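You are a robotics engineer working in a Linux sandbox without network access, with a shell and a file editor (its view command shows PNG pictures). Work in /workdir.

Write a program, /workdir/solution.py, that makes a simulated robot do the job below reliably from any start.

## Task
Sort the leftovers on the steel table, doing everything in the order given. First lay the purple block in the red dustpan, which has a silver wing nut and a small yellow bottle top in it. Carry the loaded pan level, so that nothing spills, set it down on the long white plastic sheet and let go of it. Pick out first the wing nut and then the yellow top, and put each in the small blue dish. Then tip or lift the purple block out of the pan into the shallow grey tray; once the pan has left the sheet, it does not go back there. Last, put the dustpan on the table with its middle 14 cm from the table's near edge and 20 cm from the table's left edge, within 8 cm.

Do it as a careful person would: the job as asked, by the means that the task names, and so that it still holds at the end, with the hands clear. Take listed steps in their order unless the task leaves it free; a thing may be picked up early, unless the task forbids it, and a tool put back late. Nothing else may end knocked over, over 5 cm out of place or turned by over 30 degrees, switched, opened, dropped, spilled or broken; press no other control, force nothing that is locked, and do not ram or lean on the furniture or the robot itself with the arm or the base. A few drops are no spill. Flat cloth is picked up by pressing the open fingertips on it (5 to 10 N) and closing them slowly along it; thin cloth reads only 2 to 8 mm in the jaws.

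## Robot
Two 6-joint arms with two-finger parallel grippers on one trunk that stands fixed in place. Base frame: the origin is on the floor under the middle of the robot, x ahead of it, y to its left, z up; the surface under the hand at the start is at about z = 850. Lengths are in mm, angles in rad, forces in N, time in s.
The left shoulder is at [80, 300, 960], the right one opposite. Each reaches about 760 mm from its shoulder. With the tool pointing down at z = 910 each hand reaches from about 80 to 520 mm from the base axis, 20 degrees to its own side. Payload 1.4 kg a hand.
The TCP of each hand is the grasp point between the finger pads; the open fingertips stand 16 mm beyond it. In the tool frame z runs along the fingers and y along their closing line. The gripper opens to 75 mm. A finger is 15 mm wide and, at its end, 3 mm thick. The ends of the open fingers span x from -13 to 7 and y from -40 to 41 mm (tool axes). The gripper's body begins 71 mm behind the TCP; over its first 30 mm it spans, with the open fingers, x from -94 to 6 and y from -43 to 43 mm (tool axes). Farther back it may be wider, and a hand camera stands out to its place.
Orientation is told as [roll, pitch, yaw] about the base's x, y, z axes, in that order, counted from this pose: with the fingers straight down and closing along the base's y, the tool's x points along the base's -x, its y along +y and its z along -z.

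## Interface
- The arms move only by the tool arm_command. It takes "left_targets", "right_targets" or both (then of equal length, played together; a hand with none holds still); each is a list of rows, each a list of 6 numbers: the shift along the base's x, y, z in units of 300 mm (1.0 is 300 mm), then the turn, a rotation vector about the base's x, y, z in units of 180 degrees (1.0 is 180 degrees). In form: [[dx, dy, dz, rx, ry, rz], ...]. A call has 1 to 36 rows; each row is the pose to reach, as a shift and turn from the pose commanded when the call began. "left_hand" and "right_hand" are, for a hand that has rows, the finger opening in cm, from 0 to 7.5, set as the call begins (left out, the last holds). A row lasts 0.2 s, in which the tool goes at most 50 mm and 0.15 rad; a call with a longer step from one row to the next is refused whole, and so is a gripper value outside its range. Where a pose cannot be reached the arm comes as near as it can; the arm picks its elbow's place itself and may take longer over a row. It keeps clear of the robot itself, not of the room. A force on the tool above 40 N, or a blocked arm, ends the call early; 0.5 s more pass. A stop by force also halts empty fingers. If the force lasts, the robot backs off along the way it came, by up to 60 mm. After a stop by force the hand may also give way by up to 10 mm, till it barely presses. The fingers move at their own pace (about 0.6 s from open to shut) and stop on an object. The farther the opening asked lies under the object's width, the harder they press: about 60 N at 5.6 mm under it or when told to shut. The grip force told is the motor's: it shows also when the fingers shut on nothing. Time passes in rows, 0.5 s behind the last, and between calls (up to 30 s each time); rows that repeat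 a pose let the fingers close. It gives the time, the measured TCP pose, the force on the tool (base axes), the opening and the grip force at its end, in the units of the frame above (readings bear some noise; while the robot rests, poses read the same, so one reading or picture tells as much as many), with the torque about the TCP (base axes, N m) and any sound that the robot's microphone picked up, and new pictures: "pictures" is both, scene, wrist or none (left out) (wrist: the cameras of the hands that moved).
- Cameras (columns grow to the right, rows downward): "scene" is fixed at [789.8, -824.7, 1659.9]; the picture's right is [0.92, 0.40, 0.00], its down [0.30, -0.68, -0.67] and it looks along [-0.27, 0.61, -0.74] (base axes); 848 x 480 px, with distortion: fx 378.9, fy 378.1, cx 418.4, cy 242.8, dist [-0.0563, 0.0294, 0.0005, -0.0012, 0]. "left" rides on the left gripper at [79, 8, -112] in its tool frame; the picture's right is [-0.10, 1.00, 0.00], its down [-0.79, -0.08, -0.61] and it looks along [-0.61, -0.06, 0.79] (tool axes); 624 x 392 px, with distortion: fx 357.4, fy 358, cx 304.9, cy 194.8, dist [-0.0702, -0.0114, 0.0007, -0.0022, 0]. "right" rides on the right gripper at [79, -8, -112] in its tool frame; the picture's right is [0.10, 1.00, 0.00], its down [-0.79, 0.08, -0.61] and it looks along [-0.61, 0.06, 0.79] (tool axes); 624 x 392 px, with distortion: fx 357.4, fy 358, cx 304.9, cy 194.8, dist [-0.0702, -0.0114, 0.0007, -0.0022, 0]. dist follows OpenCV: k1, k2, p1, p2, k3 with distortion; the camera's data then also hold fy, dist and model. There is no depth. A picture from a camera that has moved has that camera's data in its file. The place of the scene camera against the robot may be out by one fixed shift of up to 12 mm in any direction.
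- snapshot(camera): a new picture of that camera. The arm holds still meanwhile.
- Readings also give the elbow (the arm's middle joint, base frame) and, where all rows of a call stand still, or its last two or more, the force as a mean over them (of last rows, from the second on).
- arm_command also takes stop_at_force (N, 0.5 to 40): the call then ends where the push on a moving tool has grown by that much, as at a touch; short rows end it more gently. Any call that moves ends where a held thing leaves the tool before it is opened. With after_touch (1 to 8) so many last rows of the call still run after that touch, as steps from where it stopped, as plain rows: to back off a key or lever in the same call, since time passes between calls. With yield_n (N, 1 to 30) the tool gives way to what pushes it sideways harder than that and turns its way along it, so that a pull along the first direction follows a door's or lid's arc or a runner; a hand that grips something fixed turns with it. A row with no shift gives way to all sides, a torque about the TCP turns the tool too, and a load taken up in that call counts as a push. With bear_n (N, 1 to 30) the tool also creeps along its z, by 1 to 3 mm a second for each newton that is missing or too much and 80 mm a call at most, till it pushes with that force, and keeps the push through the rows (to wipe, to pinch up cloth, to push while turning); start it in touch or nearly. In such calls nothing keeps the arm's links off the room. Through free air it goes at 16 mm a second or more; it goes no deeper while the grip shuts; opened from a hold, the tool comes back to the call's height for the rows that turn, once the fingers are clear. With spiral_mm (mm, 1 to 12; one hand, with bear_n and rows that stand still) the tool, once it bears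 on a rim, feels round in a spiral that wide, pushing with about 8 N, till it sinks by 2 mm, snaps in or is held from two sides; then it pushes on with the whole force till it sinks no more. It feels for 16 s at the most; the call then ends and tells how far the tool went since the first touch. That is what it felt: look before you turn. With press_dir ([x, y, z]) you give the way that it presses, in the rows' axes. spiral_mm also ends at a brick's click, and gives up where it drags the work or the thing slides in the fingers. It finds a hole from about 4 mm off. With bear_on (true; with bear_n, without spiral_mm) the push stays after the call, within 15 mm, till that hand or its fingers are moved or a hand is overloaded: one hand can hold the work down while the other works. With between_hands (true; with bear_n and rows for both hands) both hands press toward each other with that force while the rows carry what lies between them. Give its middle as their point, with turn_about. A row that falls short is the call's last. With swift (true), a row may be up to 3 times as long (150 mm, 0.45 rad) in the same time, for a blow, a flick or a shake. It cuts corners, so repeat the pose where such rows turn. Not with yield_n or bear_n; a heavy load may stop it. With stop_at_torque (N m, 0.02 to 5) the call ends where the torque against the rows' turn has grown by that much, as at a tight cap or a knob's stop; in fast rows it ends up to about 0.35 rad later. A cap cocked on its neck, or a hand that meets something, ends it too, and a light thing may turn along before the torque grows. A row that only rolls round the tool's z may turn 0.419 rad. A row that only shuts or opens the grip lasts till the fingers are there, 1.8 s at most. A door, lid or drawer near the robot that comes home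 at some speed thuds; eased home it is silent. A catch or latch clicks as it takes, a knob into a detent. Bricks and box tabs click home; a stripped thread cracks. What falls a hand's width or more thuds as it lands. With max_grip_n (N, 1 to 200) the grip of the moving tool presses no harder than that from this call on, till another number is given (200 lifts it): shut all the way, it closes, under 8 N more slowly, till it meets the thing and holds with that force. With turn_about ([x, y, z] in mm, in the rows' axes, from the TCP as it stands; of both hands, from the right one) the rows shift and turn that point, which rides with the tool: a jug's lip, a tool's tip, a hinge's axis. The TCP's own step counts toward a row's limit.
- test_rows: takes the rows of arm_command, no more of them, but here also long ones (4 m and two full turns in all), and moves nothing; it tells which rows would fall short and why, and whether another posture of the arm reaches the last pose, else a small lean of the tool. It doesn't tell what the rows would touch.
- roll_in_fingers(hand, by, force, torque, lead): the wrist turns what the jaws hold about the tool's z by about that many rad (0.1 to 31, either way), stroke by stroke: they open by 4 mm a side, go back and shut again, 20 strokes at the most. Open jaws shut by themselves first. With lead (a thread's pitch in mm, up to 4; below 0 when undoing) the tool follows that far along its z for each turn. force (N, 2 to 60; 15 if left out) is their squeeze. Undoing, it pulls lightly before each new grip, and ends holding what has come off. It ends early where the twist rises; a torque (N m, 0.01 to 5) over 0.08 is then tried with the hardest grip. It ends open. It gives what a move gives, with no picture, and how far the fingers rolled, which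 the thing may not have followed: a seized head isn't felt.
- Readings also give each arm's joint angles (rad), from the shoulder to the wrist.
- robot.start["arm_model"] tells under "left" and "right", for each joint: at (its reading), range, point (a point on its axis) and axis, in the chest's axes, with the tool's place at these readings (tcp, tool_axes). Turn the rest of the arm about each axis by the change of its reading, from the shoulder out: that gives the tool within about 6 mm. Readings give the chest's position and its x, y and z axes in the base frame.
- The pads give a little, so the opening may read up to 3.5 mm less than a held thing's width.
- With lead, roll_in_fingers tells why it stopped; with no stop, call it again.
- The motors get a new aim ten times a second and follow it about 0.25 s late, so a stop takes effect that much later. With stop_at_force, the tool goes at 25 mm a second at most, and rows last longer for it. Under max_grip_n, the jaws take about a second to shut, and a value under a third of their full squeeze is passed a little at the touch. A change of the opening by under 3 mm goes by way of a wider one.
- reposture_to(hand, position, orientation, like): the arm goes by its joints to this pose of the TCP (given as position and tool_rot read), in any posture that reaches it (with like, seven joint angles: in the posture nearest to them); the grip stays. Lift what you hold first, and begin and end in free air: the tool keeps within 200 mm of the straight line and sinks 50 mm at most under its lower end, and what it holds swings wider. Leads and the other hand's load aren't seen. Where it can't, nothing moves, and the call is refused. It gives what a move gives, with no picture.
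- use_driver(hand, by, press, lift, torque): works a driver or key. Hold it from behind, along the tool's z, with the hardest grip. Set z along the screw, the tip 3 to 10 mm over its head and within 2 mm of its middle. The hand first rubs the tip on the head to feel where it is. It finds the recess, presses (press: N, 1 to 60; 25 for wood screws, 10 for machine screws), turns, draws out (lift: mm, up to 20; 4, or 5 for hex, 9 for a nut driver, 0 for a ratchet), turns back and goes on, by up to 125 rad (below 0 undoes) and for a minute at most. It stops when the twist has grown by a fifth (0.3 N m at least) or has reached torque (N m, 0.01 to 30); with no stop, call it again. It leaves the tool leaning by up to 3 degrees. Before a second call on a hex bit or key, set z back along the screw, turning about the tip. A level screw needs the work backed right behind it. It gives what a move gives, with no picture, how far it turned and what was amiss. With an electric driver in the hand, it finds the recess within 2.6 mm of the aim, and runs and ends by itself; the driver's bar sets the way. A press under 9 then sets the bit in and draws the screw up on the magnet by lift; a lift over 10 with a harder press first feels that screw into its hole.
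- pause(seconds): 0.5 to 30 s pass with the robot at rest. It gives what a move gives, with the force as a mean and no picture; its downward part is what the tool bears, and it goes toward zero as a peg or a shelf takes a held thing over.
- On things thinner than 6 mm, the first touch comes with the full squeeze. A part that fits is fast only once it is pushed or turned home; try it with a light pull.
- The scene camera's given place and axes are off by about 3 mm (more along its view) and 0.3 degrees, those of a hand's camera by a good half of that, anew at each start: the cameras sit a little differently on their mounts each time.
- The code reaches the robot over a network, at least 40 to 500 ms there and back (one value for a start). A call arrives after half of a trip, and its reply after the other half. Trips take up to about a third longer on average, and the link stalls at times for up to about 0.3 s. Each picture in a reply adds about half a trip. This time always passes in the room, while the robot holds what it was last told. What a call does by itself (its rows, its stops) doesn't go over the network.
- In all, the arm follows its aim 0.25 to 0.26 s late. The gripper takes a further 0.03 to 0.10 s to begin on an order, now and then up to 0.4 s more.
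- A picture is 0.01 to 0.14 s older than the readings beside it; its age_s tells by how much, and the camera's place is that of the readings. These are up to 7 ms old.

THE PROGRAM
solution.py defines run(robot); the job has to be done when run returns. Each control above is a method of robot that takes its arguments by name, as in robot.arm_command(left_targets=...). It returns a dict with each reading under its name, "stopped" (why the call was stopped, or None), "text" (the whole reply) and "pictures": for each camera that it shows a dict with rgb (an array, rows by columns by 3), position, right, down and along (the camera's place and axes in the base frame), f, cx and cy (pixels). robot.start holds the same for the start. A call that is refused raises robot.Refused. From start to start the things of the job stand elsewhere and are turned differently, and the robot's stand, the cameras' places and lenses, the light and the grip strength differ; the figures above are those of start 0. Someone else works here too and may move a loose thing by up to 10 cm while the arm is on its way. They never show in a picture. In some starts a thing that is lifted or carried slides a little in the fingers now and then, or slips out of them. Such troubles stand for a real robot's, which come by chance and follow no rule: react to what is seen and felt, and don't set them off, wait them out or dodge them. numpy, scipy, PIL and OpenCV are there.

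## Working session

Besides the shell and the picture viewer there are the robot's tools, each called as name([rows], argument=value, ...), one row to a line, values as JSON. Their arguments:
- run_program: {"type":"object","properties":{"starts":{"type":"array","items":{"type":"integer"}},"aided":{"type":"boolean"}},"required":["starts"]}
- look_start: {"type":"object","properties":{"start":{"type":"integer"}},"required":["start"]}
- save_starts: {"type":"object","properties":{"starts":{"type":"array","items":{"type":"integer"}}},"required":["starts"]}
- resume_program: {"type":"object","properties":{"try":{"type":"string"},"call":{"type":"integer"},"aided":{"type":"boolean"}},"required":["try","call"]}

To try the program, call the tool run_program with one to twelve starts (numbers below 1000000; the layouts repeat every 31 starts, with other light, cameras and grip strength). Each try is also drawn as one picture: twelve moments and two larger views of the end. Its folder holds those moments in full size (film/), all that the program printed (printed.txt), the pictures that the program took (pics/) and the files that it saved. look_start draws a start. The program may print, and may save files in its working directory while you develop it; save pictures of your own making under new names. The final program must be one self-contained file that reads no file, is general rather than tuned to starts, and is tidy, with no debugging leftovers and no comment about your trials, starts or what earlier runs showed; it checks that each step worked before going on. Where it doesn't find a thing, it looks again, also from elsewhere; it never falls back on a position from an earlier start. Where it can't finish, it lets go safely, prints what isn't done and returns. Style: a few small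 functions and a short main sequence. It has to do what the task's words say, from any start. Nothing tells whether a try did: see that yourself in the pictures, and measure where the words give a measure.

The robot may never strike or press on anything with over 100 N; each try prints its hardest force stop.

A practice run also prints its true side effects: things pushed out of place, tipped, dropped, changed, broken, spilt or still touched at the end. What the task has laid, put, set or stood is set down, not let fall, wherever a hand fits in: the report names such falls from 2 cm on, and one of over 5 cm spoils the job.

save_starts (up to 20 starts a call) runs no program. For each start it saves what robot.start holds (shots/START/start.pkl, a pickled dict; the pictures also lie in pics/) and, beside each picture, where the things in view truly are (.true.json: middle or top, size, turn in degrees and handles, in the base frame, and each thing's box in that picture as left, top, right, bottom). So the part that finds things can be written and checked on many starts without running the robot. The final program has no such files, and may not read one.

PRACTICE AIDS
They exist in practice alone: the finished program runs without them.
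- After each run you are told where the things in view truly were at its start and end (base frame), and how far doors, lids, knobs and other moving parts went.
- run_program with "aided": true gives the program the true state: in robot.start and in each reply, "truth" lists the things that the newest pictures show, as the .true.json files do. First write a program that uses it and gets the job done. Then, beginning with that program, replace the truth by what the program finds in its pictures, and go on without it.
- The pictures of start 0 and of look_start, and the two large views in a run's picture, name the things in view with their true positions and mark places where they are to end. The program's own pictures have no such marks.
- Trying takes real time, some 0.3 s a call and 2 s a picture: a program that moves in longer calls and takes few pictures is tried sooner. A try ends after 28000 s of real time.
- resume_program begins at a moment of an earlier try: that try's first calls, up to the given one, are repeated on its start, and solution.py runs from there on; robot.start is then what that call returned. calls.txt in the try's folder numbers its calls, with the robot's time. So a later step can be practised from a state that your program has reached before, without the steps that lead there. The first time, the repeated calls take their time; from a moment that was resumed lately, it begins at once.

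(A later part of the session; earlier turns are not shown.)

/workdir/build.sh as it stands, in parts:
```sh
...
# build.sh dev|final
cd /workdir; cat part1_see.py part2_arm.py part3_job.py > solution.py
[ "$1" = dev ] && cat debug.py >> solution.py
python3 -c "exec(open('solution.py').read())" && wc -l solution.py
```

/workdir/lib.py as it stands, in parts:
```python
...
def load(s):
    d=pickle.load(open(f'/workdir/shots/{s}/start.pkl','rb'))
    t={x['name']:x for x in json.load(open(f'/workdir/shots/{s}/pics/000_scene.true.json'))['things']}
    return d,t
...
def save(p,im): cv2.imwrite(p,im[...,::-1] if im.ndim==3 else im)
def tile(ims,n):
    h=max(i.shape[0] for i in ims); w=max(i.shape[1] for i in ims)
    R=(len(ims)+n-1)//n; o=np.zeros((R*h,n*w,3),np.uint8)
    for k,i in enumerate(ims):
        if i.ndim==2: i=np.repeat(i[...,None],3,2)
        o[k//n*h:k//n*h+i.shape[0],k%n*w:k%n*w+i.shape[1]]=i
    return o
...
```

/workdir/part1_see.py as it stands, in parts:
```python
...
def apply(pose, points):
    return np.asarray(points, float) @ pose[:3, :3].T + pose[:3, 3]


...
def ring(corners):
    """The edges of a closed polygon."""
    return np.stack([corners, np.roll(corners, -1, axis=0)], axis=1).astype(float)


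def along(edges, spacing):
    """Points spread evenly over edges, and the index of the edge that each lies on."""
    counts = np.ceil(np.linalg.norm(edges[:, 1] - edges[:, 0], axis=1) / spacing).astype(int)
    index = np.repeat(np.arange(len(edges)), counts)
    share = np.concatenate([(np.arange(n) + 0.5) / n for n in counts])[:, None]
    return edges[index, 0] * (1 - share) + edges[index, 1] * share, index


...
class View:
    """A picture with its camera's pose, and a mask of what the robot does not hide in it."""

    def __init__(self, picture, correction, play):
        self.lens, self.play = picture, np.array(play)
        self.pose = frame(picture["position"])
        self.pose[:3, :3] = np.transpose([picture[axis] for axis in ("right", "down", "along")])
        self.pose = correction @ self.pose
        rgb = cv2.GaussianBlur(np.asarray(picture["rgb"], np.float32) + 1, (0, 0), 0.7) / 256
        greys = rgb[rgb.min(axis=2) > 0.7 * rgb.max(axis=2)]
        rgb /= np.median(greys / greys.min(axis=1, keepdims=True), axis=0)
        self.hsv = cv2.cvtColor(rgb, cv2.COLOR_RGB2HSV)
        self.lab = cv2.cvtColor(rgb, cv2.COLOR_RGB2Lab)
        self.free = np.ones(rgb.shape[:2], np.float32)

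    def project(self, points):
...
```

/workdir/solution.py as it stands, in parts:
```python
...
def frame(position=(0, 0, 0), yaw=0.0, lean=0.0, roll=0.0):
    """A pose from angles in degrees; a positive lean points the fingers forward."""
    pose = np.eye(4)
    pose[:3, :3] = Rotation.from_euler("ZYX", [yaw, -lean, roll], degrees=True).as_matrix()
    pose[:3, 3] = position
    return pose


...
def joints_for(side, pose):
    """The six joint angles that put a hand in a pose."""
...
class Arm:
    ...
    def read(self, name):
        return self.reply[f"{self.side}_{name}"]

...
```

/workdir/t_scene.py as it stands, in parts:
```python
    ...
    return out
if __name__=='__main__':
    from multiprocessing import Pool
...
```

```bash
cd /workdir && cat > show.sh <<'E'
#!/bin/bash
# show.sh RUN [from] [to] : compact dev log
sed -E 's/\[ +/[/g; s/ +\]/]/g; s/\. / /g; s/\.\]/]/g; s/ +/ /g; s/^ //' /workdir/runs/$1*/dev.txt | sed -n "${2:-1},${3:-\$}p"
E
chmod +x show.sh; ./show.sh 012_start5
```

```text
SURVEY
#1 r move [399 -299 931][1 1 0] err [-0.4 0.2 -2.7] [0 0 0] gap 75.0
#2 r move [300 -300 1050][0 10 0] err [0.7 -0.7 2.1] [0 0 0] gap 75.0
#3 r grip 0 -> 0.0 0.1
#4 l move [292 569 931][0 0 1] err [-1 -0.7 -2.2] [0 0 0] gap 75.0
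#5 l move [300 300 1050][0 10 0] err [0.3 1 2.5] [0 0 0] gap 75.0
#6 l grip 0 -> 0.0 0.0
see v0 s dustpan [613 226 850][1 0 0] err [3 26.5 0 1.1] m1.06 f0.75 f0.32
see v1 l dustpan [601 203 833][0 -3 1] err [-8.7 3.5 -17.4 -0.1] m0.65 f0.99 f0.00 f0.99
CALIB left [1.4 3.1 -0.6] [1.7 -19.2 0]
see v2 l corner [395 522 850][1 0 0] err [-5 2 0 0.7] m0.83
see v2 l e block [534 390 848][-7 0 0] err [2.5 6.5 -1.9 1] m1.09 f1.00 f0.43
see v2 l ing nut None err None
see v2 l low top None err None
see v3 s ing nut None err None
see v3 s low top [615 271 854][80 0 0] err [5.2 11.5 0.5 -9.8]
#11 l move [300 300 1050][0 10 0] err [-0.3 0.9 -1.2] [0 0 0] gap 0.0
see v4 l ing nut None err None
#13 r move [300 -300 1050][0 10 0] err [1.1 0.4 -1.7] [0 0 0] gap 0.0
see v5 r ing nut [664 167 854][57 0 0] err [54.2 27.2 0.5 -32.5]
see v6 s e sheet [602 -48 850][0 0 0] err [2 2 0 -0.1] m0.96
see v6 s ey tray [620 -342 850][0 0 0] err [0 -12 0 0.1] m0.81
see v6 s ue dish [440 -355 850][-4 0 0] err [-3.4 -7.3 0 0.2] m0.88 f1.00 f0.51
TRANSFER purple block dustpan
PICK purple block
#16 l grip 68 -> 67.7 0.0
#17 l move [529 391 932][-7 20 0] err [-0.9 -0.4 1.5] [1 0 0] gap 67.7
see v7 l e block [529 381 849][-7 0 1] err [-1.5 -2.7 -0.7 1.2] m0.85 f1.00 f0.46 f1.00
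#19 l move [525 382 889][-7 20 0] err [1.4 -0.2 -0.9] [0 0 0] gap 67.7
#20 l move [525 382 861][-7 20 0] err [0.1 -0.3 4.2] [0 0 0] gap 67.7
see v8 l e block [530 381 848][-7 0 -1] err [-0.6 -3.3 -2 0.9] m0.88 f1.00 f0.00 f1.00
TRUE purple ac [531 381 856 352 0] 850.0
#22 l grip 0 -> 49.1 56.1
DELIVER dustpan
TRUE purple ac [529 381 889 352 1] 882.0
#23 l move [525 381 907][-7 20 0] err [-1.5 -0.4 -9.2] [0 -1 0] gap 49.1
TRUE purple ac [537 397 901 352 1] 895.0
#24 l move [531 396 907][-7 20 0] err [-0.4 1 2.8] [0 0 1] gap 49.1
TRUE purple ac [515 325 868 353 16] 850.0
STOPPED stopped in row 13 (left hand): the held thing left the tool; the commanded pose is now the measured one
#25 l move [534 260 907][1 20 0] err [0.7 15.6 2.4] [-2 1 0] gap 0.0
RELEASE
#26 l grip 10 -> 10.0 0.1
#27 l move [534 276 932][0 21 0] err [-1.1 -0.2 -3.9] [0 0 0] gap 10.0
see v9 l dustpan [611 201 851][2 0 0] err [1.1 1.2 1.2 1.6] m0.58 f0.10 f0.36 f0.86
see v9 l e block [521 324 862][-2 1 1] err [6.1 -1.1 -0.3 5.2] m0.68 f0.91 f0.39 f0.00
PICK purple block
#29 l grip 68 -> 67.7 0.0
#30 l move [517 324 932][-2 20 0] err [0.2 1.3 2.5] [0 0 0] gap 67.7
see v10 l e block [521 323 863][-7 2 -1] err [6.3 -2 1.3 -0] m0.93 f0.82 f0.42 f0.84
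#32 l move [517 324 903][-7 20 0] err [0.1 -0.5 5.2] [0 1 0] gap 67.7
#33 l move [517 324 903][-7 20 0] err [-0.1 0.1 -1.4] [-1 0 0] gap 67.7
#34 l move [517 324 875][-7 20 0] err [-0.5 0.3 0.3] [0 0 0] gap 67.7
#35 l move [517 324 871][-7 20 0] err [0 -0.4 0] [0 0 0] gap 67.7
#36 l move [517 324 867][-7 20 0] err [-0.1 -0.3 3.7] [0 0 0] gap 67.7
see v11 l e block [507 323 864][-3 1 1] err [-8 -1.8 1.6 3.9] m0.63 f0.63 f0.00 f0.63
#38 l move [517 323 890][-7 20 0] err [-0.4 0.5 -7.8] [0 0 0] gap 67.7
#39 l move [502 324 903][-7 20 0] err [1.1 0.1 0.4] [0 0 0] gap 67.7
#40 l move [502 324 875][-7 20 0] err [0.1 0.7 4.8] [0 1 0] gap 67.7
see v12 l e block [528 323 864][-3 2 0] err [12.6 -1.8 1.8 3.7] m0.81 f0.65 f0.00 f0.65
PICK purple block
#42 l move [502 324 932][-7 21 0] err [-0.9 -0.2 -4.3] [0 -1 0] gap 67.7
#43 l grip 68 -> 67.7 0.0
#44 l move [523 323 932][-3 20 0] err [0 -0.2 2.6] [0 1 0] gap 67.7
see v13 l e block [519 321 864][-7 2 -1] err [4.5 -3.5 2.1 -0.5] m0.84 f0.89 f0.39 f0.85
#46 l move [515 322 903][-7 20 0] err [-0.2 -0.9 -3.2] [0 0 0] gap 67.7
#47 l move [515 322 903][-7 20 0] err [0.4 0.3 1.2] [0 0 0] gap 67.7
#48 l move [515 322 875][-7 20 0] err [0.5 -0.1 2] [0 1 0] gap 67.7
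#49 l move [515 322 871][-7 20 0] err [-1.1 0.1 -0.7] [0 0 0] gap 67.7
#50 l move [515 322 867][-7 20 0] err [-1 -0.2 2.6] [0 0 0] gap 67.7
see v14 l e block [508 323 862][-3 1 1] err [-7 -1.7 0.4 3.6] m0.60 f0.62 f0.00 f0.64
#52 l move [514 322 890][-7 20 0] err [0.5 -0.1 -6.1] [0 0 0] gap 67.7
#53 l move [503 324 902][-7 20 0] err [0.9 0.4 0.4] [0 0 0] gap 67.7
#54 l move [503 324 874][-7 20 0] err [-0.2 0.1 3.8] [0 1 0] gap 67.7
see v15 l e block [524 323 865][-3 2 0] err [9 -1.7 3.4 3.5] m0.72 f0.70 f0.00 f0.63
PICK purple block
#56 l move [503 324 932][-8 21 0] err [-1.1 0.3 -4.6] [0 -1 0] gap 67.7
#57 l grip 68 -> 67.7 0.1
#58 l move [519 324 932][-3 20 0] err [-0.2 -0.4 2.9] [0 1 0] gap 67.7
see v16 l e block [519 322 864][-7 2 -1] err [4 -3.3 2.5 -0.4] m0.85 f0.84 f0.39 f0.85
#60 l move [514 322 904][-7 20 0] err [-0.2 0.1 -1.8] [0 0 0] gap 67.7
#61 l move [514 322 876][-7 20 0] err [0.9 -0.5 3.3] [0 0 0] gap 67.7
see v17 l e block [523 321 865][-3 1 0] err [7.8 -3.8 3.5 3.6] m0.70 f0.68 f0.00 f0.58
TRUE purple ac [514 323 868 351 16] 850.0
#63 l grip 0 -> 49.1 55.5
DELIVER dustpan
TRUE purple ac [512 323 884 351 18] 864.0
#64 l move [516 322 907][-7 20 0] err [-2.5 -0.3 -8.1] [0 -1 0] gap 49.0
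TRUE purple ac [526 390 897 351 20] 876.0
#65 l move [526 389 907][-7 20 0] err [1 0.4 4.8] [0 1 0] gap 49.0
TRUE purple ac [528 255 893 345 20] 872.0
#66 l move [530 253 907][-13 20 0] err [-0.8 0.9 2.1] [0 0 0] gap 49.0
TRUE purple ac [573 206 892 345 20] 871.0
#67 l move [574 206 907][-13 20 0] err [1.1 -0.7 1.4] [0 0 0] gap 49.0
see v18 l dustpan [611 199 851][1 0 0] err [0.6 -1.1 0.7 1.4] m0.40 f0.97
TRUE purple ac [571 205 879 345 19] 858.0
#69 l move [573 204 897][-14 20 0] err [-0.1 0.5 -0.9] [0 0 0] gap 49.0
TRUE purple ac [573 204 873 345 16] 854.0
#70 l move [573 204 862][-14 20 0] err [1.2 -0.1 25.8] [0 2 0] gap 49.0
RELEASE
TRUE purple ac [575 204 860 345 0] 854.0
#71 l grip 59 -> 58.9 0.2
#72 l move [576 203 932][-14 22 0] err [-2.2 0.7 -15.5] [0 -2 0] gap 58.9
see v19 l dustpan [600 201 837][1 -2 0] err [-9.6 0.6 -12.5 1.4] m0.42 f0.00 f0.28 f0.95
see v19 l e block [564 204 842][-14 0 0] err [-11.1 0.2 -11.7 1.2] m0.60 f1.00 f0.00 f1.00
MOVE_PAN
PICK dustpan
#74 l move [574 204 932][-13 20 0] err [-23.7 4 -28.6] [0 -7 0] gap 58.9
#75 l grip 36 -> 35.9 0.1
#76 l move [550 208 932][-13 13 -1] err [-7.4 1.8 -30.4] [0 -1 0] gap 35.9
#77 l move [565 321 932][1 30 0] err [-0.1 0.2 -8.8] [0 -1 0] gap 35.9
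see v20 l dustpan [614 199 849][2 0 0] err [3.6 -1 -0.5 1.8] m0.52 f0.11 f0.31 f0.96
#79 l move [577 319 911][2 30 0] err [-0.7 0.1 4.2] [0 0 0] gap 35.9
#80 l move [577 319 911][2 30 0] err [0.8 -0.4 -0.8] [0 0 0] gap 35.9
#81 l move [577 319 876][2 30 0] err [0.6 -0.7 2.9] [0 0 0] gap 35.9
see v21 l dustpan [612 197 849][1 0 0] err [1.5 -2.8 -1 1.4] m0.48 f0.58 f0.71 f0.96
#83 l grip 0 -> 2.8 55.9
see v22 s e sheet [604 -49 850][0 0 0] err [4 1 0 -0.1] m0.96
see v22 s ey tray [619 -340 850][0 0 0] err [-1 -10 0 0.1] m0.83
see v22 s ue dish [439 -355 850][-4 0 0] err [-3.5 -7.3 0 0.4] m0.89 f1.00 f0.51 f1.00
CARRY_LEVEL
TRUE purple ac [570 204 867 346 3] 859.0
TRUE dustpan [644 201 886 181 2] 846.0
TRUE wing nut [606 141 868 91 3] 857.0
TRUE yellow bo [604 261 867 91 3] 861.0
#85 l move [577 318 899][2 30 0] err [-5.3 0.7 -11.2] [0 -2 1] gap 2.8
TRUE purple ac [569 206 869 345 3] 860.0
TRUE dustpan [643 201 888 181 3] 845.0
TRUE yellow bo [604 262 869 90 3] 863.0
#86 l move [577 318 899][2 30 0] err [-5.3 2.3 -7.6] [0 -2 1] gap 2.8
TRUE purple ac [575 206 875 345 3] 867.0
TRUE dustpan [648 202 896 180 3] 856.0
TRUE wing nut [610 142 875 90 3] 865.0
TRUE yellow bo [609 262 876 90 3] 870.0
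#87 l move [577 318 899][2 30 0] err [-0.1 1.3 -0.7] [-1 0 1] gap 2.8
held v23 [611 200 870][2 0 1] -> [609 200 869][2 -2 2] 0.83
TRUE purple ac [558 123 873 344 1] 866.0
TRUE dustpan [631 117 895 179 1] 859.0
TRUE wing nut [593 58 875 89 1] 865.0
TRUE yellow bo [594 179 874 89 1] 868.0
#89 l move [565 234 896][2 31 -1] err [-2.9 4.2 -2.6] [-1 -1 1] gap 2.8
TRUE purple ac [563 119 879 344 1] 873.0
TRUE dustpan [635 114 903 179 2] 865.0
TRUE wing nut [597 55 883 89 1] 873.0
TRUE yellow bo [599 175 880 89 1] 874.0
#90 l move [565 234 896][2 31 -1] err [1.6 0.5 2.2] [0 0 0] gap 2.8
TRUE purple ac [560 116 878 344 0] 872.0
TRUE dustpan [632 111 901 179 1] 866.0
TRUE wing nut [594 52 882 89 0] 872.0
TRUE yellow bo [596 172 878 89 0] 872.0
#91 l move [565 234 896][2 31 -1] err [-1 -1.7 -1] [0 0 0] gap 2.8
held v24 [594 111 872][1 0 0] -> [593 111 871][1 0 0] 0.86
TRUE purple ac [546 35 880 344 1] 873.0
TRUE dustpan [618 29 903 179 1] 867.0
TRUE wing nut [580 -30 883 89 1] 873.0
TRUE yellow bo [582 90 880 89 1] 875.0
#93 l move [551 148 896][1 31 -2] err [-0.6 3.3 2.8] [0 0 1] gap 2.8
TRUE purple ac [545 31 879 344 0] 873.0
TRUE dustpan [617 26 902 179 1] 867.0
TRUE wing nut [579 -33 883 89 0] 873.0
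TRUE yellow bo [581 87 879 89 0] 873.0
#94 l move [551 148 896][1 31 -2] err [-1.3 0.1 0.5] [0 0 0] gap 2.8
held v25 [579 27 872][1 0 0] -> [579 26 872][0 0 0] 0.86
TRUE purple ac [532 -52 876 343 0] 870.0
TRUE dustpan [604 -59 899 178 1] 865.0
TRUE wing nut [564 -117 880 88 0] 870.0
TRUE yellow bo [569 3 876 88 0] 870.0
#96 l move [536 63 896][1 31 -2] err [2.4 2.2 -1.5] [0 0 0] gap 2.8
TRUE purple ac [530 -55 877 343 0] 871.0
TRUE dustpan [602 -61 899 178 0] 866.0
TRUE wing nut [563 -120 880 88 0] 871.0
TRUE yellow bo [567 0 876 88 0] 871.0
#97 l move [536 63 896][1 31 -2] err [0.2 -0.3 -0.2] [0 0 0] gap 2.8
held v26 [564 -59 871][0 0 0] -> [565 -60 870][-1 0 0] 0.78
TRUE purple ac [529 -56 864 343 1] 857.0
TRUE dustpan [602 -61 886 179 1] 851.0
TRUE wing nut [562 -121 868 89 1] 858.0
TRUE yellow bo [565 -1 862 89 1] 857.0
#99 l move [534 63 879][1 31 -1] err [0.3 -0.4 1.6] [0 0 -1] gap 2.8
#100 l move [534 63 877][1 31 -1] err [0.2 -0.8 3.5] [0 0 -1] gap 2.8
#101 l move [534 63 877][1 31 -1] err [0.8 -1.1 2.9] [0 0 -1] gap 2.8
RELEASE
TRUE dustpan [602 -63 885 178 0] 853.0
TRUE wing nut [563 -121 866 88 0] 857.0
#102 l grip 23 -> 22.7 0.0
#103 l move [535 63 932][1 31 -2] err [11.5 -10.7 12.5] [0 1 0] gap 22.7
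#104 l move [435 62 993][0 15 0] err [2.6 -1.6 -4.6] [0 0 0] gap 22.7
see v27 l dustpan [570 -55 857][0 0 1] err [5.5 6.6 4 2] m0.86 f0.98 f0.31 f0.98
#106 l move [300 300 1050][0 10 0] err [1.1 -1.3 4.5] [0 1 -1] gap 22.7
#107 r move [300 -300 1050][0 10 0] err [-1.7 0.2 1.5] [0 0 0] gap 0.0
#108 r grip 0 -> 0.0 0.0
see v28 s dustpan [565 -67 857][-1 0 0] err [1 -5.5 4 0.9] m0.91 f0.88 f0.31 f0.88
see v29 r dustpan [582 -70 867][-4 1 2] err [18 -7.9 13.6 -1.9] m0.73 f0.94 f0.39 f0.94
CALIB right [3 -0.8 -1.2] [4.6 -13.8 0]
see v30 r ue dish [450 -348 848][-3 0 1] err [7.4 -0.3 -1.9 0.6] m0.62 f0.98 f0.58 f0.93
see v30 r e block [540 -43 857][-15 -1 0] err [10.8 13.7 0.4 1.6] m1.01 f0.61 f0.36 f0.61
see v30 r ing nut [700 -21 873][142 0 0] err [137.4 99.8 15.6 53.8]
see v30 r low top [554 -15 873][-141 0 0] err [-12.5 -12.8 15.6 -50.1]
TRANSFER wing nut blue dish
PICK wing nut
#112 r grip 36 -> 36.0 0.2
END real 513 cpu 25
```

```bash
cd /workdir && sed -n 70,80p runs/012_start5/calls.txt | cut -c1-330; python3 -c "
exec(open('solution.py').read())
for p,y,l in(((573,204,862),-14,20),((576,203,932),-14,22),((574,204,932),-13,20),((550,208,903),-13,13),((550,208,932),-13,13),((543,210,902),-13,12)): print((joints_for('left',frame(p,y,l-3.1))*100).round())"
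```

```text
70 134.6 s arm_command
71 136.6 s arm_command
72 139.1 s arm_command
73 139.2 s snapshot
74 142.0 s arm_command
75 144.0 s arm_command
76 145.7 s arm_command
77 148.9 s arm_command
78 149.0 s snapshot
79 151.8 s arm_command
80 153.3 s arm_command
[-18. 100.  56. 104.  -2.  -6.]
[-18. 108.  12. 137.  -2.  -6.]
[-18. 115.   0. 146.  -1.  -4.]
[-19. 116.   8. 149.  -1.  -4.]
[-19. 115.   0. 158.  -1.  -4.]
[-19. 108.  24. 143.  -1.  -4.]
```

View /workdir/runs/012_start5/film.png

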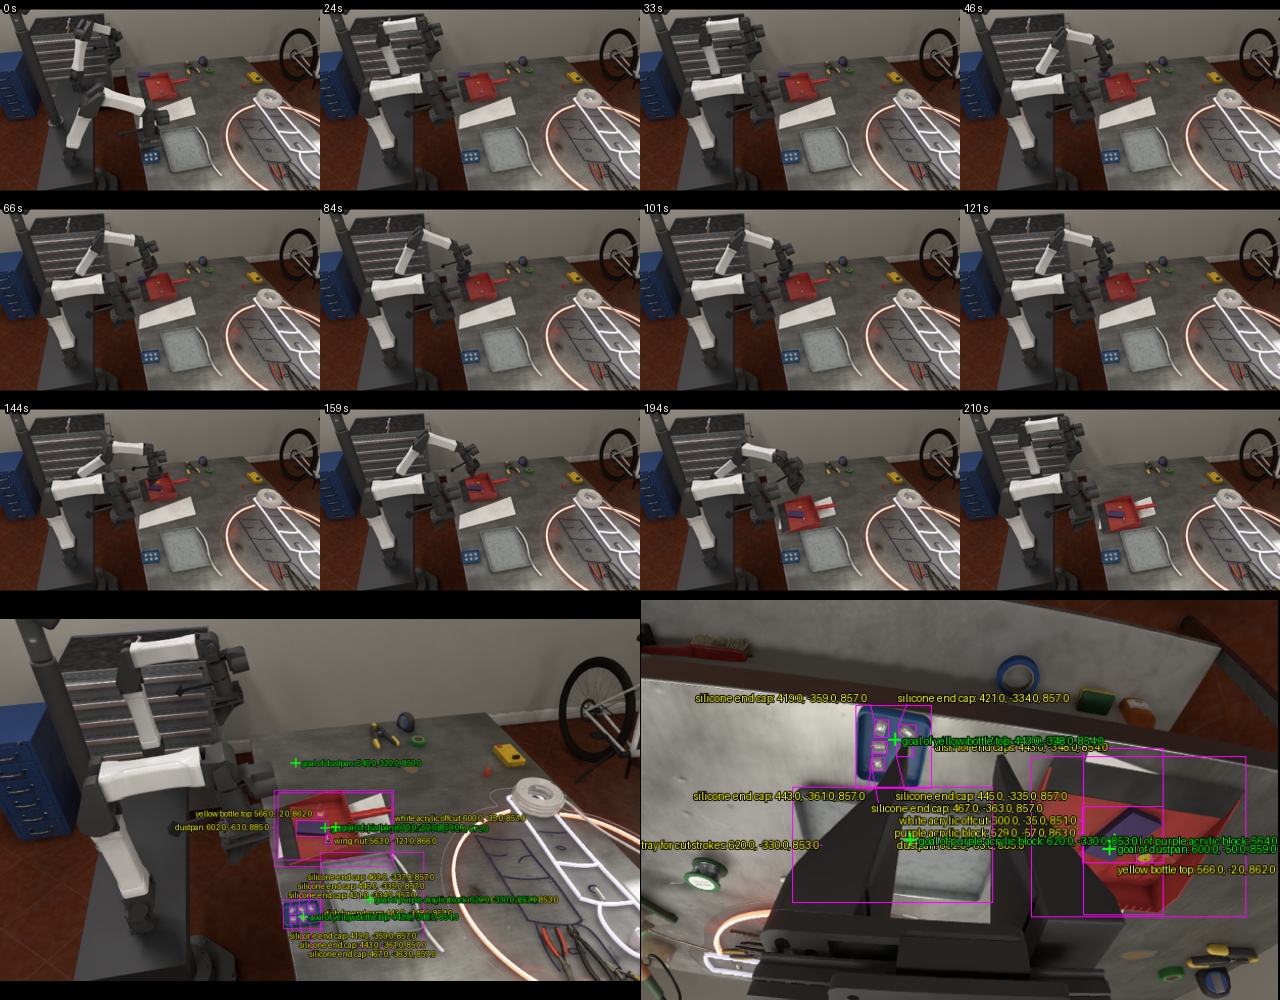

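```bash
cd /workdir && cat > dv.py <<'E'
"""offline access to logged views"""
import glob,pickle,sys
exec(''.join(open('/workdir/'+f).read() for f in('part1_see.py','part2_arm.py','part3_job.py','debug.py')))
from lib import save,tile
THINGS={t.name:t for t in _NAMES}
def views(run): return pickle.load(open(glob.glob(f'/workdir/runs/{run}/views.pkl')[0],'rb'))
def mk(d):
    lens=dict(d['lens']); lens['rgb']=cv2.imdecode(lens['rgb'],1)
    v=View(lens,np.eye(4),d['play'],d['hand'] if d['hand'] is not None else np.eye(4)); v.pose=d['pose']; v.free=np.float32(np.unpackbits(d['free'],axis=1)); return v
def overlay(v,dets):
    im=v.lens['rgb'].copy(); im[cv2.morphologyEx(v.free,cv2.MORPH_GRADIENT,np.ones((2,2)))>0]=(255,128,0)
    for th,p in dets:
        if p is None: continue
        E=th.edges if th.edges is not None else th.outline if th.outline is not None else ring(th.face*(1,1,.5))
        for u in v.project(apply(p,along(E,3)[0])):
            if abs(u).max()<2000: cv2.circle(im,tuple(np.round(u).astype(int)),0,(0,255,0),-1)
    return im
if __name__=='__main__':
    ims=[]
    for a in sys.argv[1:]:
        if not a.isdigit(): V=views(a); continue
        d=V[int(a)]; im=overlay(mk(d),[(THINGS[n],p) for n,_,p in d['det']]); im=im[:392,:624] if d['cam']!='scene' else im[44:436,112:736].copy()
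        cv2.putText(im,a,(5,20),0,.7,(255,255,0),2); ims.append(im)
    save('/tmp/a.png',tile(ims,2 if len(ims)>1 else 1))
E
python3 - <<'E'
s=open('part1_see.py').read()
s=s.replace('''    def __init__(self, picture, correction, play):
        self.lens, self.play = picture, np.array(play)
''','''    def __init__(self, picture, correction, play, pivot):
        self.lens, self.play, self.pivot = picture, play, pivot
''')
open('part1_see.py','w').write(s)
E
python3 dv.py 012_start5 2 5 29 30
```

```text
(no output)
```

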